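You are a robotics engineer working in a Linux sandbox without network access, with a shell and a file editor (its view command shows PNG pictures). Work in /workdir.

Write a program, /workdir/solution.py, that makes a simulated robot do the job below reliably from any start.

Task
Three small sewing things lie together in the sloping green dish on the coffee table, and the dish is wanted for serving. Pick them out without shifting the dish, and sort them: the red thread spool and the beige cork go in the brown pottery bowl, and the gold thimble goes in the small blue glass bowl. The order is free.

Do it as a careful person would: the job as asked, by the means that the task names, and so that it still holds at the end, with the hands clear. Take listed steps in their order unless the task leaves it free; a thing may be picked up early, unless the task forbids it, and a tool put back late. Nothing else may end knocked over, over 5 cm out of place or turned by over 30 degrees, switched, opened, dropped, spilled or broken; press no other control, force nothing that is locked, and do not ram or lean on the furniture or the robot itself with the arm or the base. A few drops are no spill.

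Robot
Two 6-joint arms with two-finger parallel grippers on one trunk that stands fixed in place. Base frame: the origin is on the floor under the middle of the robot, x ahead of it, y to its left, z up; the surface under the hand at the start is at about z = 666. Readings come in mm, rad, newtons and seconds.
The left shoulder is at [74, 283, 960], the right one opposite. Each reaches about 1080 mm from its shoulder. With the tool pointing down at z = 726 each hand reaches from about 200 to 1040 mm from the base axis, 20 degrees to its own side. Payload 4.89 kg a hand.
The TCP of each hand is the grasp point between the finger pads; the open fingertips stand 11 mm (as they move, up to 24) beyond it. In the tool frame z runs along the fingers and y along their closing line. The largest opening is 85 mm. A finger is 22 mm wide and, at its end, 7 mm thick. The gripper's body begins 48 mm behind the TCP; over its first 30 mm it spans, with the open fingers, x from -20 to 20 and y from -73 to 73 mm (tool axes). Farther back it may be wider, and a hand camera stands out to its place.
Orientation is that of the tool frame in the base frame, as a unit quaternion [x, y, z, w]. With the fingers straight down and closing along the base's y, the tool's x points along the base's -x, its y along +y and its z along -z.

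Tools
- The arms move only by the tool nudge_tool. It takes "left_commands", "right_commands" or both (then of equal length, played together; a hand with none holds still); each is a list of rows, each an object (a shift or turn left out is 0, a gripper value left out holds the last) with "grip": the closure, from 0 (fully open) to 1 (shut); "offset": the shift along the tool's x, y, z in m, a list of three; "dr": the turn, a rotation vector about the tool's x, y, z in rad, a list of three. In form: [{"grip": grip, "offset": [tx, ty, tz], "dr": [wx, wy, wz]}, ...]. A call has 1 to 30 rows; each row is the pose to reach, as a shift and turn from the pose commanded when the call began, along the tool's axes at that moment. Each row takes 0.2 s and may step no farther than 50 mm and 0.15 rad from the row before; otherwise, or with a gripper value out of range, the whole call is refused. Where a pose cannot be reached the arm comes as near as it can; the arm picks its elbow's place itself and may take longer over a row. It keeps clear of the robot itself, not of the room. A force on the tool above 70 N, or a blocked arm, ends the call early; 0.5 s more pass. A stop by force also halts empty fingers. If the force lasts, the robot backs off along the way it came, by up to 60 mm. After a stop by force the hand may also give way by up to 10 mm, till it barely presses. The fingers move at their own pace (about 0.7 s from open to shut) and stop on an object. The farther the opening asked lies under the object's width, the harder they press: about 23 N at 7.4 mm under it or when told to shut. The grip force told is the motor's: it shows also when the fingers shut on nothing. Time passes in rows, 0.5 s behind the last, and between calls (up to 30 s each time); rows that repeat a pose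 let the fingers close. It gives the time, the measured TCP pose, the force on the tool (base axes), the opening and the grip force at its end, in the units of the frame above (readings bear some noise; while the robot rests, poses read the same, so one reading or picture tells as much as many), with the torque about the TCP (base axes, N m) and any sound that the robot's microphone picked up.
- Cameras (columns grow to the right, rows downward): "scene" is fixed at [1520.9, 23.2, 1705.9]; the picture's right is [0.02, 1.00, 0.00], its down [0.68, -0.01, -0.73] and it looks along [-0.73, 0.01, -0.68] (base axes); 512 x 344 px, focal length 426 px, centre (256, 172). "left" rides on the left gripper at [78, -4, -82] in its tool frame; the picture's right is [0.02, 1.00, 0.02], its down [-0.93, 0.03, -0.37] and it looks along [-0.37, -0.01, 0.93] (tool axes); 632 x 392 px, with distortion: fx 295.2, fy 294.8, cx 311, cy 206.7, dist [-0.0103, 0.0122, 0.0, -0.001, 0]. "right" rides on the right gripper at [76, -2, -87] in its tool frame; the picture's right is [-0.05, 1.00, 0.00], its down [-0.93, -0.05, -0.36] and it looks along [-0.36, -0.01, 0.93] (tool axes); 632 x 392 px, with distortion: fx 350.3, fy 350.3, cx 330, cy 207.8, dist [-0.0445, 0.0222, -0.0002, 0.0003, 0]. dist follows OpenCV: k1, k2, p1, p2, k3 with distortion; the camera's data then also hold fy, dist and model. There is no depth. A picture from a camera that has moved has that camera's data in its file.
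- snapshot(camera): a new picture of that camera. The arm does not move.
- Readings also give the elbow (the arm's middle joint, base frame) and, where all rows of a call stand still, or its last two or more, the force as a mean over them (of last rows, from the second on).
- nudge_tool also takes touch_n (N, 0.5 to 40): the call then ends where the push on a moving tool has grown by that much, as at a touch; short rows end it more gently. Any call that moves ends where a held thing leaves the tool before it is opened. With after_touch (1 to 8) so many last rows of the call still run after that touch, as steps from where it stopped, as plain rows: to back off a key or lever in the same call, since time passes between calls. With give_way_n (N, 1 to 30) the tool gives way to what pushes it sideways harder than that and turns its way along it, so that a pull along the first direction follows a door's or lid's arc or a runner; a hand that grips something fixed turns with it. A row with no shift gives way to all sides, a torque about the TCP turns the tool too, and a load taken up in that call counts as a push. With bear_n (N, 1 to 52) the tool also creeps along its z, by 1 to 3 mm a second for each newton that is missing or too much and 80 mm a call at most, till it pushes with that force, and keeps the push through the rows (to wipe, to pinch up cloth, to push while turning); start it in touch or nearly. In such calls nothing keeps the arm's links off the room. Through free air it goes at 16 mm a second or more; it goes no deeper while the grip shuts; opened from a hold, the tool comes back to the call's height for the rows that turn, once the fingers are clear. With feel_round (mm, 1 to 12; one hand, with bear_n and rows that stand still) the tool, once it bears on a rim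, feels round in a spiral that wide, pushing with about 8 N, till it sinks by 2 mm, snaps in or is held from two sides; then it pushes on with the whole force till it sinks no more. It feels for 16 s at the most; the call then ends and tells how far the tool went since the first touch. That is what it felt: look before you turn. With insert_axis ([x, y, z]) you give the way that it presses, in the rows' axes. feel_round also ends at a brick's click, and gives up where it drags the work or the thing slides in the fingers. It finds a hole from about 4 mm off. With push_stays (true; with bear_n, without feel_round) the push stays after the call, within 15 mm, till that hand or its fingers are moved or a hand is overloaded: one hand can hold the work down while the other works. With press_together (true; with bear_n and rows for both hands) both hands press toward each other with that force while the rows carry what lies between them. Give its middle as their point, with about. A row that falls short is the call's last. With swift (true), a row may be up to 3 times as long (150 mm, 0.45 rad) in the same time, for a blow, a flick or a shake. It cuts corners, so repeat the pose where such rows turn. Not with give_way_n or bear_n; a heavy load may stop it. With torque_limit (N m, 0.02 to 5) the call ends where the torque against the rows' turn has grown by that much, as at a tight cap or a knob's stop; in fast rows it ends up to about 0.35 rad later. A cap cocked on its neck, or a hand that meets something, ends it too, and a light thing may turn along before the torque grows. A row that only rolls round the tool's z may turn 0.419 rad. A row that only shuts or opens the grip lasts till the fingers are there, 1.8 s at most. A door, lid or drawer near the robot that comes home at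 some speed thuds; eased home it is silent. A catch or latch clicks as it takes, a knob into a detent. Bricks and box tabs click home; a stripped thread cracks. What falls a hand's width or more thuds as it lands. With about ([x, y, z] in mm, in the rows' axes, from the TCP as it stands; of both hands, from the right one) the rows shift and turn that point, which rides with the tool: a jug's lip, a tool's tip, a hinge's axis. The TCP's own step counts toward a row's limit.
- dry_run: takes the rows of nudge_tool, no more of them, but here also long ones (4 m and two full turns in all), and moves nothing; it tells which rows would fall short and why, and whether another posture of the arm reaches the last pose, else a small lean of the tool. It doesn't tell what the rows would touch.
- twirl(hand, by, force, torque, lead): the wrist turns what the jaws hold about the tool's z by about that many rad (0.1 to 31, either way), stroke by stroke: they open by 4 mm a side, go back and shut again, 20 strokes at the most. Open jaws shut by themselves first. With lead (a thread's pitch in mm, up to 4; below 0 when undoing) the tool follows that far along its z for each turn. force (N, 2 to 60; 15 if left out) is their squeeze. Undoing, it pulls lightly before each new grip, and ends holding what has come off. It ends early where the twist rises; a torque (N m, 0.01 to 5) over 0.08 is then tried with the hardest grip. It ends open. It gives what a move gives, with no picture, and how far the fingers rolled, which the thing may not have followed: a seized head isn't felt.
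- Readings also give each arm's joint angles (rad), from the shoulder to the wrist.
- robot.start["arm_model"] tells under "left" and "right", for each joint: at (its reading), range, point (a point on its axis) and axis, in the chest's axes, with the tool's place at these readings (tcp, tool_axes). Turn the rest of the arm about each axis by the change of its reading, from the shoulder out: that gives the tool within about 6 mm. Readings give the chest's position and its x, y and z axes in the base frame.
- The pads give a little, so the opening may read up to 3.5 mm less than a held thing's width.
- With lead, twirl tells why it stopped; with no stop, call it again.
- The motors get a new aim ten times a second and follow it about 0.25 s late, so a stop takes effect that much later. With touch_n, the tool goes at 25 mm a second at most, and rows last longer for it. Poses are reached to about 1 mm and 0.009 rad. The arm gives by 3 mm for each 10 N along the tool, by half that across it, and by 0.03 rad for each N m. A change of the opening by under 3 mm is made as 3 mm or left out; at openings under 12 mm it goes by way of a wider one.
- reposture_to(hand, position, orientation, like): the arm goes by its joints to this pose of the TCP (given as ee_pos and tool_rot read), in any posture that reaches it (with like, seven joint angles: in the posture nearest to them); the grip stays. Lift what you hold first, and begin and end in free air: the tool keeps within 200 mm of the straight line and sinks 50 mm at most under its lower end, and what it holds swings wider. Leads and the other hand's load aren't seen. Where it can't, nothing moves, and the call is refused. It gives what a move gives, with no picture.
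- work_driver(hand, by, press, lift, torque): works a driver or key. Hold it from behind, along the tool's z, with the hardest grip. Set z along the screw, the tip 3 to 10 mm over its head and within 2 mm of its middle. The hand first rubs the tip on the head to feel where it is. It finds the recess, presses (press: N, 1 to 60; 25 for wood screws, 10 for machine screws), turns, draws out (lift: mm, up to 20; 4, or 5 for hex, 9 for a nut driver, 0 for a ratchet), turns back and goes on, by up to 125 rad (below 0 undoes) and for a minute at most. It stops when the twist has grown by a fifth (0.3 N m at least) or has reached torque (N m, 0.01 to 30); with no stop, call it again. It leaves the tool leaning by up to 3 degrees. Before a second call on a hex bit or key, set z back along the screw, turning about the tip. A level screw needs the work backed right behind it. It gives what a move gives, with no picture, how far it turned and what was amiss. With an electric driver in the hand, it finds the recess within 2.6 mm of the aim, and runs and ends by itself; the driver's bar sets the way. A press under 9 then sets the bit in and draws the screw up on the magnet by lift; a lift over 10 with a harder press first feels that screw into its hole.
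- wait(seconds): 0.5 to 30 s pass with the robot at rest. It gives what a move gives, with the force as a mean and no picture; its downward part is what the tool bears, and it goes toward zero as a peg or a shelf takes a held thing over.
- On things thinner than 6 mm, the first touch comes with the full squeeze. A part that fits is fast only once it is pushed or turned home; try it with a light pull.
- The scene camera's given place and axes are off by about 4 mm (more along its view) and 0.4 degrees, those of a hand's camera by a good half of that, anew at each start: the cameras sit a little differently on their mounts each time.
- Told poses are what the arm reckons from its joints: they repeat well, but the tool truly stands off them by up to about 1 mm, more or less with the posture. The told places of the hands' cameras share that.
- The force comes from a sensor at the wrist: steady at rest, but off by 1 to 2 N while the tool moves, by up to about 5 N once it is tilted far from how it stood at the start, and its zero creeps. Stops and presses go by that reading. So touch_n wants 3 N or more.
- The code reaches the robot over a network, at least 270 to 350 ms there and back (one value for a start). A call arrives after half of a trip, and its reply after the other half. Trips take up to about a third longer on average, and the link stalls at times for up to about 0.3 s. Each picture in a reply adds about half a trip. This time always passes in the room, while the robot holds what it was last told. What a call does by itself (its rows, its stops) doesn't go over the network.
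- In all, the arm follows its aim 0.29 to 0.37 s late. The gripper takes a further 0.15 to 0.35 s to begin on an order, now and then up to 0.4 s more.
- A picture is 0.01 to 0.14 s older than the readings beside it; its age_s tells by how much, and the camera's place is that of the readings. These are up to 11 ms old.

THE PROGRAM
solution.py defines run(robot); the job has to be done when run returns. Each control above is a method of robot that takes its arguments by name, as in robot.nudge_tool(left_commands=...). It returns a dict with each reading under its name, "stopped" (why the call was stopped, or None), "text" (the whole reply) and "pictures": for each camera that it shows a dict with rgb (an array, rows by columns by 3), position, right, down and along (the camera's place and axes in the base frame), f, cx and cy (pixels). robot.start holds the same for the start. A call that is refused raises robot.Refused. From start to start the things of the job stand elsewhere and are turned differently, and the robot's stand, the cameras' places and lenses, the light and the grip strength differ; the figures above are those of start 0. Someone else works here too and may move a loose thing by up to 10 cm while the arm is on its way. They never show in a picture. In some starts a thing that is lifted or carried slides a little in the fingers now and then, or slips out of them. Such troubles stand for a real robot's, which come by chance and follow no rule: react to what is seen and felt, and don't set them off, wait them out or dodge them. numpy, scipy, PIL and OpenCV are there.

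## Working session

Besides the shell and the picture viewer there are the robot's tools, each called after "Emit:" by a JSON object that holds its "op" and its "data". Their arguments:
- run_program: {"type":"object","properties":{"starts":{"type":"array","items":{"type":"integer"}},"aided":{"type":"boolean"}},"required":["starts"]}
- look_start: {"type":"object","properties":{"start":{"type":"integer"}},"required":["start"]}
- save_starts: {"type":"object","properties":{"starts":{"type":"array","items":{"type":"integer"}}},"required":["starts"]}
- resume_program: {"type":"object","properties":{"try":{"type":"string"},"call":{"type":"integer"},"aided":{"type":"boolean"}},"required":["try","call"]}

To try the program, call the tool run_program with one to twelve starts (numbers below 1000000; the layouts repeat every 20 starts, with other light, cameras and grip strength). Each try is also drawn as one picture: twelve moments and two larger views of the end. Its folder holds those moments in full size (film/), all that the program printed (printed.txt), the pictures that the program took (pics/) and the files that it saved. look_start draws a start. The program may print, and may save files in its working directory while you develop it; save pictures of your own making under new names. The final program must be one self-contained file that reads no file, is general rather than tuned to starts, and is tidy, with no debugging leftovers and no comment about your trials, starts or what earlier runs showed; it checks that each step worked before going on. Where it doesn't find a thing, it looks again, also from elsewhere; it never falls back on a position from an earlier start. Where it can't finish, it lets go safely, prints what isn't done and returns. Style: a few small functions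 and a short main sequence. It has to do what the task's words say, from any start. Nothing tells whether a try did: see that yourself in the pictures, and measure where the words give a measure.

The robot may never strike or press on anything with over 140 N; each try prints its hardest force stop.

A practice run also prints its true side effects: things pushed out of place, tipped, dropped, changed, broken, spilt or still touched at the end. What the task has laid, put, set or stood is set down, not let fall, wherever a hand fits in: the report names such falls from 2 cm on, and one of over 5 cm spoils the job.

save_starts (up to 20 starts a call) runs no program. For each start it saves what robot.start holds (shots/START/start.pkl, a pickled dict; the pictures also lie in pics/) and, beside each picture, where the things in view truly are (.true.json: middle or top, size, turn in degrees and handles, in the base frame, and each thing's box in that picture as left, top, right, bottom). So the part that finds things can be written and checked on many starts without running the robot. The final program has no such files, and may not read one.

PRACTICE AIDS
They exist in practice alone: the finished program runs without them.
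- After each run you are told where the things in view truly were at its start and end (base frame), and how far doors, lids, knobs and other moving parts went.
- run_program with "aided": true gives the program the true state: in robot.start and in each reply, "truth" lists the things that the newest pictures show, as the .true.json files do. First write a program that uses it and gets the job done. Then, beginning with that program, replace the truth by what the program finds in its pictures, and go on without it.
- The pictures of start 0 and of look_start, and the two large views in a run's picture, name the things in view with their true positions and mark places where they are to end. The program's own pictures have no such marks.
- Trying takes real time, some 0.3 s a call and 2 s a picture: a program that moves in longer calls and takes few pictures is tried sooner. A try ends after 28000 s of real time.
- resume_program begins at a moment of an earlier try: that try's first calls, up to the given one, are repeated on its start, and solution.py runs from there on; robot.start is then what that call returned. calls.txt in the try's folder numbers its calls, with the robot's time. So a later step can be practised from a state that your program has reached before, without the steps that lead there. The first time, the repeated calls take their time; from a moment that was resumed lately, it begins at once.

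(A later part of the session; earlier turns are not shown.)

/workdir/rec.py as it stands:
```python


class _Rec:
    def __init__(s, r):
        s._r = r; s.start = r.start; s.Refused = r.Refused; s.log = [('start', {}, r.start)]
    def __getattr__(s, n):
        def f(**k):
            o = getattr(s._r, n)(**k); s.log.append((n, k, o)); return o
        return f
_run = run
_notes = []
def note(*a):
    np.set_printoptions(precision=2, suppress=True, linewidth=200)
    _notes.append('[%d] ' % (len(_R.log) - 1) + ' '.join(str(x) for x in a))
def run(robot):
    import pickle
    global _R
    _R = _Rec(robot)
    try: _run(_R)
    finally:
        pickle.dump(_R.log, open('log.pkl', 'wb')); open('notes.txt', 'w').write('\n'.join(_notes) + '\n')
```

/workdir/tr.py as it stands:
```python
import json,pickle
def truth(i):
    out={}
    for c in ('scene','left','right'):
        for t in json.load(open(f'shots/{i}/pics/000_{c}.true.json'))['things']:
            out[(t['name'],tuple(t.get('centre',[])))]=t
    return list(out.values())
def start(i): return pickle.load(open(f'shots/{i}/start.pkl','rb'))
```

```bash
cd /workdir && ls && wc -l parts/*.py rec.py && cat parts/a_head.py parts/b_view.py
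```

```text
dev.py
nt.sh
ov.py
parts
pics
rec.py
runs
shots
solution.py
st.py
start0
t1.py
t2.py
t3.py
t4.py
t5.py
t6.py
t7.py
t8.py
tr.py
   92 parts/a_head.py
  181 parts/b_view.py
  129 parts/c_things.py
  103 parts/d_arm.py
  161 parts/e_scene.py
  166 parts/f_job.py
   21 rec.py
  853 total
"""Sort the spool, the cork and the thimble out of the green dish into their bowls.

Lengths are in mm, angles in rad, places in the base frame. A pose of a hand is
(x, y, z, yaw, lean x, lean y): the lean is the way that the wrist is tipped from over the TCP.
"""
from dataclasses import dataclass, replace
from functools import lru_cache

import cv2
import numpy as np
from scipy import ndimage, optimize
from scipy.spatial import cKDTree
from scipy.spatial.transform import Rotation

DISH, BROWN, BLUE = "green dish", "brown bowl", "blue bowl"
GOALS = {"spool": BROWN, "cork": BROWN, "thimble": BLUE}

SIDE = {"left": 1, "right": -1}
UP = np.array([0.0, 0.0, 1.0])
DOWN = Rotation.from_quat([0, 1, 0, 0])
OPEN = 85.0                # the widest opening
RELEASE = 11               # how much wider the fingers go to let a thing go
SAFE_GAP = 18              # the least gap between an arm and an obstacle
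CAMERA = (77, 0, -85)      # about where a hand's camera rides, in the tool frame
SURVEY = [(620, 290, 1290), (590, 240, 1290), (650, 240, 1290)]

# A vessel's usual rim radius, and its inside as (radius, height) in parts of that radius.
VESSELS = {
    DISH: (105, [(0, 0.076), (0.29, 0.076), (0.36, 0.14), (0.63, 0.295), (0.82, 0.39), (1, 0.412)]),
    BROWN: (68, [(0, 0.093), (0.45, 0.093), (0.6, 0.245), (0.75, 0.36), (0.87, 0.6), (0.92, 0.92), (1, 0.92)]),
    BLUE: (43, [(0, 0.17), (0.45, 0.17), (0.6, 0.5), (0.72, 1.23), (1, 1.23)]),
}
# The lamp as (radius, height), in parts of the height of its shade's lower edge.
LAMP_FOOT = [(0.3, 0), (0.5, 0.3), (0.4, 0.55), (0.15, 1)]
LAMP_SHADE = [(0.84, 1), (0.21, 1.97)]


class Trouble(Exception):
    """A step did not work."""


# ---------------------------------------------------------------- geometry

def unit(v):
    return v / (np.linalg.norm(v, axis=-1, keepdims=True) + 1e-12)


def grid(*axes):
    return np.stack(np.meshgrid(*axes, indexing="ij"), -1).reshape(-1, len(axes)).astype(float)


def ring(radius, count):
    angle = np.linspace(0, 2 * np.pi, count, endpoint=False)
    return radius * np.c_[np.cos(angle), np.sin(angle), 0 * angle]


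def lathe(profile, step):
    """Points, about a step apart, on the surface that a (radius, height) profile sweeps round z."""
    profile = np.asarray(profile, float)
    line = np.vstack([np.linspace(a, b, int(np.linalg.norm(b - a) / step) + 2) for a, b in zip(profile, profile[1:])])
    return np.vstack([ring(r, int(2 * np.pi * r / step) + 1) + h * UP for r, h in line])


def turn_of(poses):
    poses = np.asarray(poses)
    lean = Rotation.from_rotvec(poses[..., [5, 4, 3]] * [-1, 1, 0])
    return lean * Rotation.from_rotvec(poses[..., 3:4] * UP) * DOWN


def pose_of(reading, hand):
    turn = Rotation.from_quat(reading[hand + "_tool_rot"])
    back = turn.apply(-UP)
    lean = back[:2] / np.sinc(np.arccos(min(back[2], 1)) / np.pi)
    yaw = (Rotation.from_rotvec([lean[1], -lean[0], 0]) * turn * DOWN.inv()).as_rotvec()[2]
    joints = reading[hand + "_joint angles"]
    laps = np.round((SIDE[hand] * (joints[6] - joints[0]) - yaw) / (2 * np.pi))
    return np.r_[reading[hand + "_ee_pos"], yaw + 2 * np.pi * laps, lean]


def tip_reach(opening):
    """How far the fingertips stand beyond the TCP: they swing forward as they shut."""
    return 11 + 0.92 * (np.sqrt(57 ** 2 - (opening / 2 - 4.7) ** 2) - 42.7)


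def finger_boxes(opening):
    """The corners of the hand's convex parts in the tool frame: pads, knuckles and palm."""
    half, tip = opening / 2, tip_reach(opening)
    pad = np.vstack([grid([-11, 11], [half, half + 8], [tip]), grid([-11, 11], [half, half + 14], [tip - 38])])
    knuckle = np.vstack([grid([-19, 19], [half, half + 30], [tip - 38]), grid([-20, 20], [5, 73], [-75])])
    return [pad, pad * [1, -1, 1], knuckle, knuckle * [1, -1, 1], grid([-30, 30], [-40, 40], [-80, -58])]


# ---------------------------------------------------------------- pictures

def between(value, low, high, soft):
    """1 well inside low..high, 0 well outside, and a half on the bounds."""
    return np.clip(0.5 + np.minimum(value - low, high - value) / (2 * soft), 0, 1)


class View:
    """A hand camera's picture, freed of distortion and balanced so that the table is white."""

    def __init__(self, picture, pose, opening, mount):
        height, width = picture["rgb"].shape[:2]
        lens = np.array([[picture["f"], 0, picture["cx"] - 0.5],
                         [0, picture.get("fy", picture["f"]), picture["cy"] - 0.5], [0, 0, 1]])
        bend = np.array(picture.get("dist", np.zeros(5)), float)
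        maps = cv2.initUndistortRectifyMap(lens, bend, None, lens, (width, height), cv2.CV_32FC1)
        rgb = cv2.remap(picture["rgb"].astype(np.float32), *maps, cv2.INTER_LINEAR, borderMode=cv2.BORDER_REPLICATE)
        self.pose, self.eye = pose, picture["position"] + turn_of(pose).apply(mount)
        self.matrix = lens @ np.array([picture["right"], picture["down"], picture["along"]])
        self.free = cv2.remap(np.ones((height, width), np.float32), *maps, cv2.INTER_NEAREST)
        for box in finger_boxes(opening):
            self.hide(pose[:3] + turn_of(pose).apply(box))
        pale = rgb.min(2) * self.free
        low, high = np.percentile(pale[self.free > 0], [80, 95])
        self.rgb = rgb / np.median(rgb[(pale >= low) & (pale <= high)], axis=0)
        red, green, blue = np.log(cv2.GaussianBlur(self.rgb, (0, 0), 0.8) + 0.04).transpose(2, 0, 1)
        self.redness, self.yellowness, self.light = red - green, green - blue, np.exp(red)

    def project(self, points):
        p = (points - self.eye) @ self.matrix.T
        return p[..., :2] / np.maximum(p[..., 2:], 1)

    def look_up(self, maps, points, layer):
        """The values of a layer of maps where the points appear; 0 outside the picture."""
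        columns, rows = np.moveaxis(self.project(points).round().astype(int), -1, 0)
        inside = (rows >= 0) & (rows < maps.shape[0]) & (columns >= 0) & (columns < maps.shape[1])
        return maps[rows * inside, columns * inside, layer] * inside

    def rays(self, columns, rows):
        return np.stack([columns, rows, np.ones_like(rows)], -1) @ np.linalg.inv(self.matrix).T

    def level(self, z):
        """The homography from (x, y) at height z to the picture."""
        return self.matrix @ np.c_[np.eye(3)[:, :2], z * UP - self.eye]

    def hide(self, corners):
        outline = cv2.convexHull(self.project(corners).astype(np.int32))
        cv2.fillConvexPoly(self.free, outline, 0)
        cv2.polylines(self.free, [outline], True, 0, 22)

    def looks_like(self, vessel):
        """Per pixel, from 1 (the vessel's colour) to -1 (another colour); 0 where hidden."""
        r, y = self.redness, self.yellowness
        if vessel == DISH:
            match = between(r, -0.55, -0.03, 0.05) * between(y, 0.4, 9, 0.1)
        elif vessel == BROWN:
            match = between(r, 0.2, 1.0, 0.05) * between(y, 0.05, 1.3, 0.05)
        else:
            match = between(y, -9, -0.3, 0.1)
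        return (2 * match - 1) * self.free


def mount_error(views):
    """How far the camera sits off its told place (tool frame), from where it sees the open finger pads."""
    edges = [((11, 43.7, -25), (11, 43.7, 7), (0, 1, 0)), ((11, 50, -25), (11, 50, -12), (0, -1, 0)),
             ((11, 45, -26.5), (11, 49, -26.5), (0, 0, 1)), ((-11, 42.6, -15), (-11, 42.6, 6), (-2, 0, 0)),
             ((-7, 42.6, 11), (7, 42.6, 11), (0, 0, 2))]
    points = np.vstack([np.linspace(a, b, 8) * [1, side, 1] for a, b, _ in edges for side in (1, -1)])
    lighter = np.vstack([np.tile(way, (8, 1)) * [1, side, 1] for _, _, way in edges for side in (1, -1)])
    view, turn = views[0], turn_of(views[0].pose).as_matrix()
    grey = np.log(np.mean([other.rgb.mean(2) for other in views], axis=0) + 0.05)
    error = np.zeros(3)
    for step, blur in ((0.8, 1.5), (0.15, 1.0)):
        image = cv2.GaussianBlur(grey, (0, 0), blur)[..., None]
        tried = error + step * grid(*[range(-10, 11)] * 3)
        light, dark = (view.look_up(image, view.pose[:3] + (points + way * lighter - tried[:, None]) @ turn.T, 0)
                       for way in (0.6, -0.6))
        error = tried[np.tanh(1.5 * (light - dark)).sum(1).argmax()]
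    return error


# ---------------------------------------------------------------- the table and what stands on it

@dataclass
class Vessel:
    name: str
    foot: np.ndarray
    radius: float
    score: float

    def profile(self):
        return self.radius * np.array(VESSELS[self.name][1])

    def floor_at(self, points, margin=0):
        """The greatest height of the vessel within the margin round each point."""
        out = np.hypot(points[..., 0] - self.foot[0], points[..., 1] - self.foot[1])
        return self.foot[2] + np.interp(out + margin, *self.profile().T) * (out < self.radius + margin)

    def covers(self, point):
        return np.linalg.norm((point - self.foot)[:2]) < self.radius


def find_vessel(name, views, middle, span, tables, radii, cell):
    """The place, table height and radius at which a disc of the vessel's colour stands out best."""
    size = int(2 * span / cell)
    corner = np.asarray(middle[:2]) - span
    to_world = np.array([[cell, 0, corner[0]], [0, cell, corner[1]], [0, 0, 1]])
    masks = [cv2.GaussianBlur(view.looks_like(name), (0, 0), 1) for view in views]
    rim = VESSELS[name][1][-1][1] * np.mean(radii)
    found = []
    for table in tables:
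        plan = np.mean([cv2.warpPerspective(mask, view.level(table + rim) @ to_world, (size, size),
                                            flags=cv2.INTER_LINEAR | cv2.WARP_INVERSE_MAP)
                        for view, mask in zip(views, masks)], axis=0)
        for radius in radii:
            half = int(1.3 * radius / cell) + 1
            out = np.hypot(*np.mgrid[-half:half + 1, -half:half + 1]) * cell / radius - 1
            inner = between(out, -9, 0, cell / radius / 2) * np.clip(1 + out / 0.7, 0, 1)
            outer = between(out, 0, 9, cell / radius / 2) * np.clip(1 - out / 0.3, 0, 1)
            match = cv2.filter2D(plan, -1, inner / inner.sum() - outer / outer.sum(), borderType=cv2.BORDER_CONSTANT)
            _, score, _, spot = cv2.minMaxLoc(match)
            found.append(Vessel(name, np.r_[corner + cell * np.array(spot), table], radius, score / 2))
    return max(found, key=lambda vessel: vessel.score)


def stereo_cloud(views):
    """The points on which three pictures from neighbouring places agree."""
    def mean(image):
        return cv2.blur(image, (7, 7))

    main = views[-1]
    greys = [cv2.GaussianBlur(np.log(view.rgb.mean(2) + 0.05), (0, 0), 0.7) for view in views]
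    a, mean_a = greys[-1], mean(greys[-1])
    heights = main.eye[2] - 1 / np.linspace(1 / 1500, 1 / 230, 110)
    scores = np.ones((len(heights),) + a.shape, np.float32)
    for score, z in zip(scores, heights):
        for view, grey in zip(views[:-1], greys):
            warp = main.level(z) @ np.linalg.inv(view.level(z))
            b, free = (cv2.warpPerspective(image, warp, a.shape[::-1]) for image in (grey, view.free))
            mean_b = mean(b)
            spread = mean(a * a + b * b) - mean_a ** 2 - mean_b ** 2 + 0.1 * (mean_a - mean_b) ** 2 + 3e-4
            np.minimum(score, free * 2 * (mean(a * b) - mean_a * mean_b) / spread, out=score)
    best = np.where(scores.max(0) * main.free > 0.7, scores.argmax(0), -1).astype(np.int16)
    cv2.filterSpeckles(best, -1, 50, 1)
    rows, columns = np.nonzero(best >= 0)
    rays = main.rays(columns, rows)
    return main.eye + rays * ((heights[best[rows, columns]] - main.eye[2]) / rays[:, 2])[:, None]


def shade_gap(points, x, y, size):
    """How far points, with z counted from the table, lie from a lamp shade."""
    a, b = size * np.array(LAMP_SHADE)
    p = np.c_[np.hypot(points[:, 0] - x, points[:, 1] - y), points[:, 2]] - a
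    return np.linalg.norm(p - np.clip(p @ (b - a) / np.sum((b - a) ** 2), 0, 1)[:, None] * (b - a), axis=1)


def find_lamp(cloud, table, size):
    """The axis and size of the shade that fits the high points."""
    high = cloud[(cloud[:, 2] > table + 0.9 * size) & (cloud[:, 0] > 220)] - table * UP
    high = np.unique(np.round(high / 8), axis=0) * 8
    guess = min(grid(np.arange(300, 1250, 25), np.arange(-650, 651, 25)),
                key=lambda p: np.minimum(shade_gap(high[::5], *p, size), 30).sum())
    fit = optimize.least_squares(lambda p: shade_gap(high, *p, size), guess, loss="cauchy", f_scale=6)
    return np.r_[fit.x, size], np.sum(fit.fun < 10)


def find_posts(cloud, table, lamp):
    """Places and heights of the slim, tall things beside the lamp, such as a candlestick."""
    points = cloud[(cloud[:, 2] > table + 100) & (cloud[:, 2] < table + 260) & (cloud[:, 0] > 240)] - table * UP
    points = points[(shade_gap(points, *lamp) > 30) & (np.linalg.norm(points[:, :2] - lamp[:2], axis=1) > 0.6 * lamp[2])]
    posts = []
    while len(points):
        crowd = cKDTree(points[:, :2]).query_ball_point(points[:, :2], 18, return_length=True)
        if crowd.max() < 150:
            break
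        apart = np.linalg.norm(points[:, :2] - points[crowd.argmax(), :2], axis=1)
        posts.append(np.r_[np.median(points[apart < 30, :2], axis=0), np.percentile(points[apart < 30, 2], 90), crowd.max()])
        points = points[apart > 50]
    return posts
```

```bash
cd /workdir && cat parts/c_things.py parts/d_arm.py
```

```text
# ---------------------------------------------------------------- the small things

# Each thing's usual diameter and length, and its outline: (radius, height, material up to the next point).
THINGS = {
    "spool": (28.5, 43, [(0, -1, "wood"), (1, -1, "wood"), (0.94, -0.8, "thread"), (0.94, 0.8, "wood"), (1, 1, "wood"), (0, 1, "")]),
    "cork": (26.5, 28.5, [(0, -1, "wood"), (1, -1, "wood"), (0.78, 1, "wood"), (0, 1, "")]),
    "thimble": (19, 23, [(0, -1, "gold"), (1, -1, "gold"), (0.78, 0.7, "gold"), (0.45, 1, "gold"), (0, 1, "")]),
}
MATERIALS = ["thread", "wood", "gold"]


@dataclass
class Thing:
    name: str
    centre: np.ndarray
    axis: np.ndarray
    diameter: float
    length: float
    score: float

    def surface(self):
        return skin(self.name, np.r_[self.centre, self.axis, self.diameter, self.length][None])[0][0]

    def distance(self, points):
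        """The signed distance of points from the cylinder round the thing."""
        along = (points - self.centre) @ self.axis
        across = np.linalg.norm(points - self.centre - along[..., None] * self.axis, axis=-1)
        a, b = abs(along) - self.length / 2, across - self.diameter / 2
        return np.hypot(np.maximum(a, 0), np.maximum(b, 0)) + np.minimum(np.maximum(a, b), 0)


@lru_cache
def patches(name):
    """Small patches of a thing of radius and half length 1: places, normals times areas, materials."""
    places, normals, materials = [], [], []
    outline = THINGS[name][2]
    for (r0, h0, material), (r1, h1, _) in zip(outline, outline[1:]):
        bands = int(4.5 * np.hypot(r1 - r0, h1 - h0)) + 1
        for part in (np.arange(bands) + 0.5) / bands:
            r, h = r0 + part * (r1 - r0), h0 + part * (h1 - h0)
            spokes = Rotation.from_rotvec(len(places) * UP).apply(ring(1, int(22 * r) + 3))
            places.append(r * spokes + h * UP)
            normals.append(((h1 - h0) * spokes - (r1 - r0) * UP) * 2 * np.pi * r / len(spokes) / bands)
            materials += [MATERIALS.index(material)] * len(spokes)
    return np.vstack(places), np.vstack(normals), np.array(materials)


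def skin(name, guesses):
    """The patches' places and area normals for each guess (centre, axis, diameter, length)."""
    places, normals, _ = patches(name)
    axis = unit(guesses[:, 3:6])
    side = unit(np.cross(axis, [0.5, 0.3, 0.8]))
    frames = np.stack([side, np.cross(axis, side), axis], axis=1)
    size = guesses[:, None, [6, 6, 7]] / 2
    return guesses[:, None, :3] + (places * size) @ frames, (normals * size.prod(2, keepdims=True) / size) @ frames


def material_maps(view, others, blur):
    """Per material and pixel, from 1 (its colour) to -1; 0 where the hand or another thing is."""
    r, y = view.redness, view.yellowness
    warm = between(r, -0.06, 9, 0.07) * between(r + y, 0.16, 9, 0.1)
    thread = between(r, 0.75, 9, 0.15)
    golden = between(y - np.minimum(r, 0.35), 0.52, 9, 0.1)
    wood = warm * (1 - thread) * (2 - 1.5 * golden)
    gold = warm * (0.6 + golden * (0.2 + between(r, 0.08, 9, 0.08)))
    maps = np.dstack([2 * thread - 1, wood - 1, gold - 0.8]) * view.free[..., None]
    for other in others:
        cv2.fillConvexPoly(maps, cv2.convexHull(view.project(other.surface()).round().astype(np.int32)), (0, 0, 0))
    return cv2.GaussianBlur(maps, (0, 0), blur)


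def agreement(places, normals, materials, views, maps):
    """The area, per view, over which each guess covers its own colours, less that over which it does not."""
    total = 0
    for view, evidence in zip(views, maps):
        facing = np.maximum(np.sum(normals * unit(view.eye - places), axis=2), 0)
        total += np.sum(facing * view.look_up(evidence, places, materials), axis=1)
    return total / len(views)


def fit_thing(name, views, others, seeds, scene):
    """The pose and size in which the thing, resting on its floor, explains the views best."""
    def merit(guesses):
        places, normals = skin(name, guesses)
        hover = (places[:, ::2, 2] - scene.floor_at(places[:, ::2])).min(1)
        height = guesses[:, 2] - scene.floor_at(guesses[:, :3]) - hover
        odd_size = np.sum(((guesses[:, 6:] - usual) / slack) ** 2, axis=1)
        seen = agreement(places, normals, patches(name)[2], views, maps) / usual.prod()
        return seen - 0.008 * odd_size - 0.04 * np.log1p((hover / 3) ** 2) - 0.12 * (height / usual[1] - 0.4)

    rng = np.random.default_rng(1)
    usual = scene.scale * np.array(THINGS[name][:2])
    slack = usual * (0.06 if name == "thimble" else 0.02)
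    votes = sum(view.look_up(material_maps(view, others, 7), seeds, patches(name)[2].min()) for view in views)
    maps = [material_maps(view, others, 1.5) for view in views]
    guesses = np.c_[seeds[rng.choice(np.argsort(-votes)[:40], 400)], unit(rng.normal(size=(400, 3))), np.tile(usual, (400, 1))]
    best = guesses[np.argsort(-merit(guesses))]
    for count, spread, flip in ((12, 1, False), (4, 0.5, True), (1, 0.25, True), (1, 0.1, False)):
        best = np.vstack([best[:count]] + flip * [best[:count] * [1, 1, 1, -1, -1, -1, 1, 1]])
        for _ in range(7):
            steps = rng.normal(size=(120 // len(best), len(best), 8)) * np.r_[2.5, 2.5, 2.5, 0.3, 0.3, 0.3, slack]
            steps *= np.linspace(0, 1.5 * spread, len(steps))[:, None, None]
            merits = merit((best + steps).reshape(-1, 8)).reshape(steps.shape[:2])
            best = best + steps[merits.argmax(0), range(len(best))]
            best[:, 3:6] = unit(best[:, 3:6])
        best = best[np.argsort(-merits.max(0))]
    return Thing(name, best[0, :3], best[0, 3:6], *best[0, 6:], merits.max())


def fit_things(names, views, seeds, scene):
    """Those of the named things that the views show near the seed places."""
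    found = {}
    for name in names * 2 if len(names) > 1 else names:
        found.pop(name, None)
        thing = fit_thing(name, views, list(found.values()), seeds, scene)
        if thing.score > 0.05:
            found[name] = thing
    return found


def still_there(thing, others, view):
    """Whether a new view shows the thing where it was found."""
    shifts = grid(range(-16, 17, 2), range(-16, 17, 2), [0])
    guesses = np.c_[thing.centre + shifts, np.tile(np.r_[thing.axis, thing.diameter, thing.length], (len(shifts), 1))]
    nearer = [other for other in others if np.linalg.norm(other.centre - view.eye) < np.linalg.norm(thing.centre - view.eye)]
    seen = agreement(*skin(thing.name, guesses), patches(thing.name)[2], [view], [material_maps(view, nearer, 1.5)])
    return seen[np.linalg.norm(shifts, axis=1) < 4].max() > max(0.85 * seen.max(), 0)


# ---------------------------------------------------------------- the arms

# Balls (x, y, z, radius) that cover a hand, in the tool frame: wrist, camera, box, knuckles, fingers.
HAND = np.array([(0, 0, z, 44) for z in range(-270, -89, 20)]
                + [(80, 0, -92, 28), (50, 0, -108, 20), (-42, 0, -78, 28), (-42, 0, -100, 28)]
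                + [(0, side * y, z, r) for side in (1, -1)
                   for y, z, r in ((25, -65, 28), (50, -60, 28), (50, -35, 26), (46, -5, 18), (15, 8, 20))], float)


def arm_balls(hand, poses):
    """Balls that cover the arm at each pose (centres, radii), and whether the joints allow the pose."""
    side, turns = SIDE[hand], turn_of(poses).as_matrix()
    base, axis = np.array([60, 420 * side, 960]), turns[:, :, 2]
    wrist = poses[:, :3] - 242 * axis
    x, y, _ = (wrist - base).T
    heading = np.arctan2(y, x) + side * np.arcsin(134 / np.maximum(np.hypot(x, y), 134))
    out = np.c_[np.cos(heading), np.sin(heading), 0 * heading]
    inward = side * np.cross(out, UP)
    link = unit(side * np.cross(inward, axis))
    cuff = wrist - 100 * link - 134 * inward
    far, high = np.sum((cuff - base) * out, axis=1), cuff[:, 2] - base[2]
    span = np.hypot(far, high)
    rise = np.arctan2(high, far) + np.arccos(np.clip((425 ** 2 - 392 ** 2 + span ** 2) / (850 * span), -1, 1))
    elbow = base + 425 * (np.cos(rise)[:, None] * out + np.sin(rise)[:, None] * UP)
    twist = np.arctan2(-np.sum(turns[:, :, 1] * link, axis=1), -np.sum(turns[:, :, 0] * link, axis=1))
    allowed = (span < 811) & (far > 170) & (abs(twist) < 2.9) & (abs(poses[:, 3] - heading - twist) < 1.5)
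    links = [(base + 138 * inward, elbow + 138 * inward, 6, 65), (elbow, cuff + 7 * inward, 12, 50),
             (cuff - 15 * inward, cuff + 134 * inward, 5, 48), (wrist - 120 * link, wrist, 5, 46)]
    centres = [np.linspace(a, b, count, axis=1) for a, b, count, _ in links]
    centres.append(poses[:, None, :3] + HAND[:, :3] @ turns.transpose(0, 2, 1))
    radii = np.concatenate([[radius] * count for _, _, count, radius in links] + [HAND[:, 3]])
    return np.concatenate(centres, axis=1), radii, allowed


def steps(a, b, shift, turn):
    """The poses after a up to b, no farther apart than the given shift and turn."""
    count = int(max(np.linalg.norm((b - a)[:3]) / shift, np.linalg.norm((b - a)[3:]) / turn)) + 1
    return np.linspace(a, b, count + 1)[1:]


def backed(poses, distance):
    """The poses drawn back along the tool's axis."""
    result = np.array(poses, float)
    result[..., :3] -= turn_of(poses).apply(UP) * np.asarray(distance)[..., None]
    return result


def attitudes(yaw_step, pitches, rolls):
    """Poses at the origin, leaning by each pitch (about the closing line) and roll, in degrees."""
    yaw, pitch, roll = np.radians(grid(np.arange(-220, 221, yaw_step), pitches, rolls)).T
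    lean = (pitch + 1j * roll) * np.exp(1j * yaw)
    return np.c_[np.zeros((len(yaw), 3)), yaw, lean.real, lean.imag]


class Arms:
    """The robot's controls in terms of poses."""

    def __init__(self, robot):
        self.robot, self.reading = robot, robot.start
        self.mount = {}      # each camera's offset from its told place
        self.held = None     # the thing in the fingers, in the tool frame

    def pose(self, hand):
        return pose_of(self.reading, hand)

    def opening(self, hand):
        return self.reading[hand + "_opening"]

    def rows(self, hand, path):
        here = self.pose(hand)
        inverse = turn_of(here).inv()
        return [{"offset": (inverse.apply(pose[:3] - here[:3]) / 1000).tolist(),
                 "dr": (inverse * turn_of(pose)).as_rotvec().tolist()} for pose in path]

    def move(self, hand, goals, shift=30, turn=0.12, **options):
        """Goes straight from goal to goal; gives the reason if it was stopped."""
        stations = [self.pose(hand)] + list(goals)
        path = np.vstack([steps(a, b, shift, turn) for a, b in zip(stations, stations[1:])])
        for part in np.array_split(path, (len(path) + 29) // 30):
            self.reading = self.robot.nudge_tool(**{hand + "_commands": self.rows(hand, part)}, **options)
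            if self.reading["stopped"]:
                break
        return self.reading["stopped"]

    def go(self, hand, goals, shift=30):
        """A move through free air, which has to arrive."""
        stopped = self.move(hand, goals, shift)
        if stopped or np.linalg.norm((self.pose(hand) - goals[-1])[:3]) > 8:
            raise Trouble(f"the {hand} hand did not get where it was sent: {stopped}")

    def grip(self, hand, opening):
        self.reading = self.robot.nudge_tool(**{hand + "_commands": [{"grip": float(np.clip(1 - opening / OPEN, 0, 1))}] * 2})

    def picture(self, hand):
        return self.robot.snapshot(camera=hand)["pictures"][hand], self.pose(hand), self.opening(hand)

    def look(self, hand):
        view = View(*self.picture(hand), self.mount[hand])
        if self.held:
            view.hide(view.pose[:3] + turn_of(view.pose).apply(self.held.surface()))
        return view
```

```bash
cd /workdir && cat parts/e_scene.py parts/f_job.py rec.py dev.py nt.sh
```

```text
# ---------------------------------------------------------------- the scene and the ways through it

def survey_pose(hand, station=-1):
    x, y, z = SURVEY[station]
    return np.array([x, SIDE[hand] * y, z, -SIDE[hand] * np.pi / 2, 0, 0])


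class Scene:
    """What has been seen: the table, the vessels, the things, and what the arms have to keep off."""

    def __init__(self, views):
        self.first_views = every = views["left"] + views["right"]
        usual = VESSELS[DISH][0]
        dish = find_vessel(DISH, every, (650, 0), 560, np.arange(500, 780, 12), usual * np.array([0.92, 1, 1.08]), 5)
        dish = find_vessel(DISH, every, dish.foot, 170, dish.foot[2] + np.arange(-14, 15, 2), dish.radius + np.arange(-6, 7, 1.5), 2)
        self.table, self.scale = dish.foot[2], dish.radius / usual
        self.vessels, self.things = {DISH: dish}, {}
        for name in (BROWN, BLUE):
            self.vessels[name] = find_vessel(name, every, (650, 0), 560, [self.table], VESSELS[name][0] * np.arange(0.86, 1.15, 0.02), 2)
        cloud = np.vstack([stereo_cloud(views[hand]) for hand in SIDE])
        self.lamp, support = find_lamp(cloud, self.table, 222 * self.scale)
        shapes = [(self.lamp, self.lamp[2] * np.array(LAMP_FOOT + LAMP_SHADE))]
        self.posts = find_posts(cloud, self.table, self.lamp)
        shapes += [(post, [(50, 15), (22, 40), (25, post[2])]) for post in self.posts]
        fixed = [grid([100, 150], np.arange(-520, 521, 15), [770, 800])]
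        fixed += [lathe(shape, 8) + np.r_[at[:2], self.table] for at, shape in shapes]
        parked = lathe([(20, -25), (100, 40), (100, 300)], 15)
        self.obstacles = {hand: cKDTree(np.vstack(fixed + [parked + survey_pose(hand)[:3] * [1, -1, 1]])) for hand in SIDE}
        note("scene", self.table, self.scale, self.lamp, support, np.round(self.posts).tolist(), list(self.vessels.values()))

    def floor_at(self, points, margin=0):
        middle = points.reshape(-1, 3).mean(0)
        near = [vessel for vessel in self.vessels.values() if np.linalg.norm(middle - vessel.foot) < vessel.radius + 150]
        return np.max([vessel.floor_at(points, margin) for vessel in near] + [self.table + 0 * points[..., 2]], axis=0)

    def clearance(self, hand, poses):
        """The gap between the arm and the obstacles at each pose, up to 60; -99 if out of reach."""
        centres, radii, allowed = arm_balls(hand, poses)
        gaps = np.full(len(poses), -99.0)
        gaps[allowed] = (self.obstacles[hand].query(centres[allowed], distance_upper_bound=125)[0] - radii).min(1)
        return np.minimum(gaps, 60)

    def raised(self, poses):
        """The poses drawn back to the height at which a held thing passes over the bowls."""
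        lack = np.maximum(self.table + 135 - poses[..., 2], 0)
        return backed(poses, lack / np.cos(np.linalg.norm(poses[..., 4:], axis=-1)))

    def access(self, hand, poses):
        """The least clearance on the way down to each pose."""
        return np.min([self.clearance(hand, stage) for stage in np.linspace(poses, self.raised(poses), 4)], axis=0)

    def ease(self, hand, point):
        """The share of the attitudes in which the hand can bring its fingertips to a point."""
        poses = attitudes(30, range(-36, 37, 18), range(-20, 21, 20))
        poses[:, :3] = point
        return np.mean(self.access(hand, backed(poses, 24)) > SAFE_GAP)

    def route(self, hand, start, goal):
        """Stations from start to goal that keep off the obstacles."""
        def gap(stations):
            path = np.vstack([steps(a, b, 20, 0.15) for a, b in zip([start] + stations, stations)])
            return self.clearance(hand, path).min()

        wanted = min(self.clearance(hand, np.array([start, goal])).min() - 4, 35)
        shifts = np.random.default_rng(0).normal(size=(300, 6)) * [100, 100, 100, 0.6, 0.15, 0.15] * np.linspace(0, 2, 300)[:, None]
        shifts[:, 2] = abs(shifts[:, 2])
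        for shift in shifts:
            aside = shift * [1, 1, 1, 0, 0, 0]
            for stations in ([(start + goal) / 2 + shift, goal], [start + aside, goal + aside, goal]):
                if gap(stations) >= wanted:
                    return stations
        raise Trouble(f"there is no free way for the {hand} arm")


# ---------------------------------------------------------------- planning a grasp and a set-down

def finger_points(opening):
    """Points along the edges of the pads and knuckles, in the tool frame."""
    half, tip = opening / 2, tip_reach(opening)
    points = np.vstack([grid([-11, -4, 4, 11], [half, half + 7.5], [tip, tip - 8, tip - 17]),
                        grid([-11, 0, 11], [half, half + 15], [tip - 28]),
                        grid([-17, 0, 17], [half + 24], [tip - 40]), grid([-20, 20], [half + 34], [tip - 55])])
    return np.vstack([points, points * [1, -1, 1]])


def carried(poses, points):
    """Points of the tool frame as they stand at each pose."""
    return poses[:, None, :3] + points @ turn_of(poses).as_matrix().transpose(0, 2, 1)


def room(points, others):
    """For each set of points, its least distance from the other things."""
    return np.min([other.distance(points).min(1) for other in others] + [np.full(len(points), 20.0)], axis=0)


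def posture_merit(scene, hand, poses, now):
    """Favours poses that are far from the obstacles, upright and little turned from the present one."""
    gaps = scene.access(hand, poses)
    merit = 0.2 * np.minimum(gaps, 35) - 4 * np.linalg.norm(poses[:, 4:], axis=1) - 0.3 * abs(poses[:, 3] - now[3])
    return np.where(gaps > SAFE_GAP, merit, -np.inf)


def plan_grasp(scene, hand, now, thing, others, failed):
    """The pose, opening and width of the grasp that holds the thing best and leaves the fingers most room."""
    poses = attitudes(10, range(-42, 43, 7), range(-16, 17, 8))
    poses[:, :3] = thing.centre
    slant = np.degrees(np.arcsin(np.minimum(abs(turn_of(poses).apply([0, 1, 0]) @ thing.axis), 1)))
    poses, slant = poses[abs(slant - 45) > 30], slant[abs(slant - 45) > 30]
    start = posture_merit(scene, hand, backed(poses, 15), now) - 0.3 * (45 - abs(slant - 45)) - 1.5 * (slant > 45)
    for pose in failed:
        start -= 3 * np.cos(poses[:, 3] - pose[3]) ** 8
    best = (-np.inf,)
    for width, fitting in ((thing.diameter, slant < 45), (thing.length, slant > 45)):
        fitting = fitting & (start > start.max() - 12)
        for gap, depth, aside in grid([3, 5, 8], [0, 2, 4, 6, 9, 13], [-5, 0, 5]) if fitting.any() else []:
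            tried = poses[fitting]
            tried[:, :3] -= turn_of(tried).apply([aside, 0, tip_reach(width) - depth])
            points = carried(tried, np.vstack([finger_points(width + 2 * gap), finger_points(width)]))
            over_floor = (points[..., 2] - scene.floor_at(points)).min(1)
            merit = (start[fitting] + 3 * np.minimum(over_floor, 2) + 1.5 * np.minimum(room(points, others), 3.5)
                     + 2 * np.log(gap) + 3.5 * np.log(depth + 2) - 0.3 * abs(aside))
            if merit.max() > best[0]:
                k = merit.argmax()
                best = merit.max(), tried[merit.argmax()], width + 2 * gap, width
                info = gap, depth, aside, over_floor[k], room(points, others)[k], slant[fitting][k], scene.access(hand, tried[k:k + 1])[0]
    if best[0] == -np.inf:
        raise Trouble(f"the {hand} hand cannot get at the {thing.name}")
    note("grasp", hand, thing.name, *best, "gap depth aside floor room slant access", np.array(info))
    return best[1:]


def plan_set_down(scene, hand, now, held, vessel, others):
    """The pose at which the held thing (given in the tool frame) rests in the vessel, with room to let go."""
    skin_points, fingers = held.surface()[::3], finger_points(2 * abs(held.surface()[:, 1]).max() + RELEASE)
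    poses = attitudes(20, range(-42, 43, 7), range(-30, 31, 10))
    poses[:, :3] = vessel.foot + 25 * UP - turn_of(poses).apply(held.centre)
    askew = abs(np.sin(2 * np.arccos(np.clip(turn_of(poses).apply(held.axis)[:, 2], -1, 1))))
    shared = list(GOALS.values()).count(vessel.name) > 1 + len(others)
    best = (-np.inf,)
    for spot in np.vstack([ring(share * vessel.radius, count) for share, count in ((0, 1), (0.2, 8), (0.42, 8))]):
        tried = poses + np.r_[spot, 0, 0, 0]
        body, tips = carried(tried, skin_points), carried(tried, fingers)
        sink = np.minimum((body[..., 2] - scene.floor_at(body, 1)).min(1), (tips[..., 2] - scene.floor_at(tips, 3)).min(1))
        tried[:, 2] -= sink
        fall = body[..., 2].min(1) - sink - scene.floor_at(vessel.foot)
        points = np.concatenate([body, tips], axis=1) - sink[:, None, None] * UP
        free = np.min([room(points - back * turn_of(tried).apply(UP)[:, None], others) for back in (0, 15)], axis=0)
        merit = 1.5 * np.minimum(free, 4) - 0.7 * fall - 2.5 * askew - 0.15 * abs(np.linalg.norm(spot) - shared * 0.2 * vessel.radius)
        good = merit + 7 > max(best[0], -25)
        if good.any():
            merit = merit[good] + posture_merit(scene, hand, tried[good], now)
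            if merit.max() > best[0]:
                k = merit.argmax()
                best = merit.max(), tried[good][merit.argmax()]
                info = spot, fall[good][k], free[good][k], askew[good][k]
    if best[0] == -np.inf:
        raise Trouble(f"the {hand} hand cannot get into the {vessel.name}")
    note("set", *best, "spot fall free askew", np.hstack(info))
    return best[1]


# ---------------------------------------------------------------- looking

def survey(arms):
    """Lifts both hands high over the table and takes three pictures with each."""
    views = {}
    for hand in SIDE:
        high = arms.pose(hand)
        high[2] = SURVEY[0][2]
        arms.go(hand, [high], shift=45)
        pictures = []
        for station in range(len(SURVEY)):
            arms.go(hand, [survey_pose(hand, station)], shift=45)
            pictures.append(arms.picture(hand))
        arms.mount[hand] = mount_error([View(*picture, np.zeros(3)) for picture in pictures])
        views[hand] = [View(*picture, arms.mount[hand]) for picture in pictures]
    note("mount", arms.mount)
    return views


def travel(arms, scene, hand, goal):
    """Brings a hand to a pose at or above the carrying height."""
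    if arms.pose(hand)[2] < scene.raised(arms.pose(hand))[2] - 5:
        arms.go(hand, [scene.raised(arms.pose(hand))], shift=10)
    arms.go(hand, scene.route(hand, arms.pose(hand), goal), shift=22 if arms.held else 35)


def park(arms, scene, hand):
    if np.linalg.norm(arms.pose(hand) - survey_pose(hand)) > 10:
        travel(arms, scene, hand, survey_pose(hand))


def choose_hand(arms, scene, source, goal):
    """The hand that best reaches both places; the other one is parked."""
    def merit(hand):
        at_work = arms.pose(hand)[2] < SURVEY[0][2] - 50
        return scene.ease(hand, source + 20 * UP) * min(scene.ease(hand, goal + 20 * UP) + 1e-4, 0.15) * (1 + 0.4 * at_work)

    idle, hand = sorted(SIDE, key=merit)
    park(arms, scene, idle)
    return hand


def look_at(arms, scene, hand, target, count, distance=110):
    """Views of a place: one from as straight above as can be, the others from well apart."""
    poses = attitudes(20, range(-36, 37, 12), range(-24, 25, 12))
    poses[:, :3] = target + 20 * UP - turn_of(poses).apply([15, 0, distance])
    poses = scene.raised(poses)
    gaps = scene.clearance(hand, poses)
    if gaps.max() <= SAFE_GAP:
        raise Trouble(f"the {hand} hand cannot get to where it has to look")
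    poses, gaps = poses[gaps > SAFE_GAP], gaps[gaps > SAFE_GAP]
    ways = unit(carried(poses, np.array([CAMERA]))[:, 0] - target)
    views, worth = [], -np.maximum(np.arccos(ways[:, 2]), 0.2)
    for _ in range(count):
        turning = np.linalg.norm((poses - arms.pose(hand))[:, 3:], axis=1)
        travel(arms, scene, hand, poses[np.argmax(worth - 0.06 * turning + 0.01 * np.minimum(gaps, 35))])
        views.append(arms.look(hand))
        apart = np.min([np.linalg.norm(ways - unit(view.eye - target), axis=1) for view in views], axis=0)
        worth = np.minimum(apart, 0.65) - np.maximum(np.arccos(ways[:, 2]), 0.7)
    return views


def update_vessel(scene, name, views):
    """Measures a vessel anew; tells whether it is plainly seen where it was expected."""
    old = scene.vessels[name]
    new = find_vessel(name, views[-1:], old.foot, old.radius + 160, [scene.table], [old.radius], 2)
    shift = np.linalg.norm((new.foot - old.foot)[:2])
    if shift < 20:
        tables = scene.table + np.arange(-12, 13) if name == DISH and len(views) > 2 else [scene.table]
        new = find_vessel(name, views, new.foot, 1.4 * old.radius, tables, old.radius + np.arange(-3, 4), 1.2)
    note("vessel", new, "shift", shift)
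    if new.score > 0.3:
        scene.vessels[name] = new
        scene.table, scene.scale = new.foot[2], scene.vessels[DISH].radius / VESSELS[DISH][0]
        for vessel in scene.vessels.values():
            vessel.foot[2] = scene.table
    return new.score > 0.3 and shift < 20


def look_into(arms, scene, hand, name, count):
    """Views into a vessel, following it if it has been moved."""
    for _ in range(3):
        views = look_at(arms, scene, hand, scene.vessels[name].foot, count)
        if update_vessel(scene, name, views):
            return views
        update_vessel(scene, name, look_at(arms, scene, hand, scene.vessels[name].foot, 1, distance=230))
    raise Trouble(f"the {name} is not to be seen")


def inspect(arms, scene, hand, names, vessel, count=3):
    views = look_into(arms, scene, hand, vessel, count)
    vessel = scene.vessels[vessel]
    seeds = grid(*[np.arange(-100, 101, 4)] * 2, np.arange(8, 40, 4))
    seeds = seeds[np.hypot(seeds[:, 0], seeds[:, 1]) < vessel.radius - 12] + vessel.foot * [1, 1, 0]
    seeds[:, 2] += scene.floor_at(seeds)
    found = fit_things(names, views, seeds, scene)
    for thing in found.values():
        note("found", thing)
    return found


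# ---------------------------------------------------------------- handling

def lower(arms, hand, pose):
    """Feels its way down to a pose; gives how far short of it the hand has stopped."""
    if not arms.move(hand, [backed(pose, 40)], shift=4, touch_n=5):
        arms.move(hand, [pose], shift=1.5, touch_n=4)
    note("lowered", (pose - arms.pose(hand))[:3], arms.reading["stopped"], arms.reading[hand + "_wrist_force"])
    return (pose - arms.pose(hand))[:3] @ turn_of(pose).apply(UP)


def pick(arms, scene, hand, thing, others, failed):
    pose, opening, width = plan_grasp(scene, hand, arms.pose(hand), thing, others, failed)
    travel(arms, scene, hand, scene.raised(pose))
    arms.grip(hand, opening)
    if not still_there(thing, others, arms.look(hand)):
        raise Trouble(f"the {thing.name} is not where it was")
    failed.append(pose)
    short = lower(arms, hand, pose)
    if short > 4:
        raise Trouble(f"the fingers met something on the way to the {thing.name}")
    if arms.reading["stopped"]:
        arms.go(hand, [backed(arms.pose(hand), 2)])
    arms.grip(hand, 0)
    note("gripped", arms.opening(hand), width, arms.reading[hand + "_wrist_force"], arms.reading[hand + "_grasp_force"])
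    if not 0.55 * width < arms.opening(hand) < width + 5:
        arms.grip(hand, opening)
        raise Trouble(f"the fingers did not close on the {thing.name}")
    pose = arms.pose(hand)
    inverse = turn_of(pose).inv()
    arms.held = replace(thing, centre=inverse.apply(thing.centre - pose[:3]) * [1, 0, 1], axis=inverse.apply(thing.axis))
    arms.go(hand, [scene.raised(pose)], shift=8)


def set_down(arms, scene, hand, name, others):
    look_into(arms, scene, hand, name, 1)
    pose = plan_set_down(scene, hand, arms.pose(hand), arms.held, scene.vessels[name], others)
    travel(arms, scene, hand, scene.raised(pose))
    if lower(arms, hand, backed(pose, -3)) > 22:
        raise Trouble(f"something is in the way in the {name}")
    note("release", arms.opening(hand))
    arms.grip(hand, arms.opening(hand) + RELEASE)
    arms.held = None
    arms.go(hand, [scene.raised(pose)], shift=8)


def run(robot):
    arms = Arms(robot)
    scene = Scene(survey(arms))
    left = list(GOALS)
    placed = {BROWN: {}, BLUE: {}}
    for name, goal in GOALS.items():
        hand = choose_hand(arms, scene, scene.vessels[DISH].foot, scene.vessels[goal].foot)
        failed = []
        for _ in range(3):
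            try:
                found = inspect(arms, scene, hand, left, DISH)
                thing = found.pop(name)
                pick(arms, scene, hand, thing, list(found.values()), failed)
                break
            except Trouble as trouble:
                note("TROUBLE", trouble)
        set_down(arms, scene, hand, goal, list(placed[goal].values()))
        left.remove(name)
        placed[goal] = inspect(arms, scene, hand, list(placed[goal]) + [name], goal, 2)
    park(arms, scene, hand)


class _Rec:
    def __init__(s, r):
        s._r = r; s.start = r.start; s.Refused = r.Refused; s.log = [('start', {}, r.start)]
    def __getattr__(s, n):
        def f(**k):
            o = getattr(s._r, n)(**k); s.log.append((n, k, o)); return o
        return f
_run = run
_notes = []
def note(*a):
    np.set_printoptions(precision=2, suppress=True, linewidth=200)
    _notes.append('[%d] ' % (len(_R.log) - 1) + ' '.join(str(x) for x in a))
def run(robot):
    import pickle
    global _R
    _R = _Rec(robot)
    try: _run(_R)
    finally:
        pickle.dump(_R.log, open('log.pkl', 'wb')); open('notes.txt', 'w').write('\n'.join(_notes) + '\n')
import pickle,glob,sys,time
from tr import *
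def load(parts):
    g={};exec(compile(''.join(open(f).read() for f in sorted(glob.glob('parts/['+parts+']_*.py'))),'parts','exec'),sys.modules['__main__'].__dict__)
def alltruth(i,L=()):
    T={t['name']:t for t in truth(i%20)}
    for r in L: T.update({t['name']:t for t in r.get('truth',[])})
    return T
def views_of(path):
    import __main__ as M
    L=pickle.load(open(path+'/log.pkl','rb'));s=L[0][2];V=[];import numpy as np;mt={'left':np.zeros(3),'right':np.zeros(3)}
    for j,(n,k,o) in enumerate(L):
        if 'time_s' in o: s=o
        if n=='snapshot' and k['camera']!='scene':
            h=k['camera'];v=M.View(o['pictures'][h],M.pose_of(s,h),s[h+'_opening'],mt[h]);v.call=j;v.hand=h;v.pose=M.pose_of(s,h);v.raw=o['pictures'][h]['rgb'];v.truth={t['name']:t for t in o.get('truth',[])};V.append(v);v.mount=mt[h]
            own=[w for w in V if w.hand==h]
            if len(own)==3:
                mt[h]=M.mount_error(own)
                for w in own: w.eye=w.eye+M.turn_of(w.pose).apply(mt[h]);w.mount=mt[h]
    return L,V
TN={'spool':'thread spool','cork':'cork','thimble':'thimble'}
def draw(v,things,c,half=75,S=1.5):
    import numpy as np,cv2
    im=cv2.resize((v.rgb**.7*220).clip(0,255).astype(np.uint8)[...,::-1],None,fx=S,fy=S,interpolation=cv2.INTER_CUBIC)
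    for t in things:
        cv2.polylines(im,[cv2.convexHull(((v.project(t.surface())+.5)*S).astype(np.int32))],True,{'spool':(255,255,0),'cork':(255,0,255),'thimble':(255,255,255)}[t.name],1)
    im=cv2.copyMakeBorder(im,400,400,400,400,0);c=(v.project(c)*S).clip(0,[632*S,392*S]).astype(int)+400;h=int(half*S)
    return im[c[1]-h:c[1]+h,c[0]-h:c[0]+h].copy()
#!/bin/bash
for d in "$@"; do echo "== $d"; sed -E 's/np\.float(64|32)//g; s/array//g; s/(name|centre|axis|diameter|length|foot|radius)=//g; s/([0-9]\.[0-9]{2})[0-9]+/\1/g; s/[(),]//g; s/ +/ /g; s/Thing|Vessel//g; s/the force on the tool changed.*tool got/touch/' $d/notes.txt; done
```

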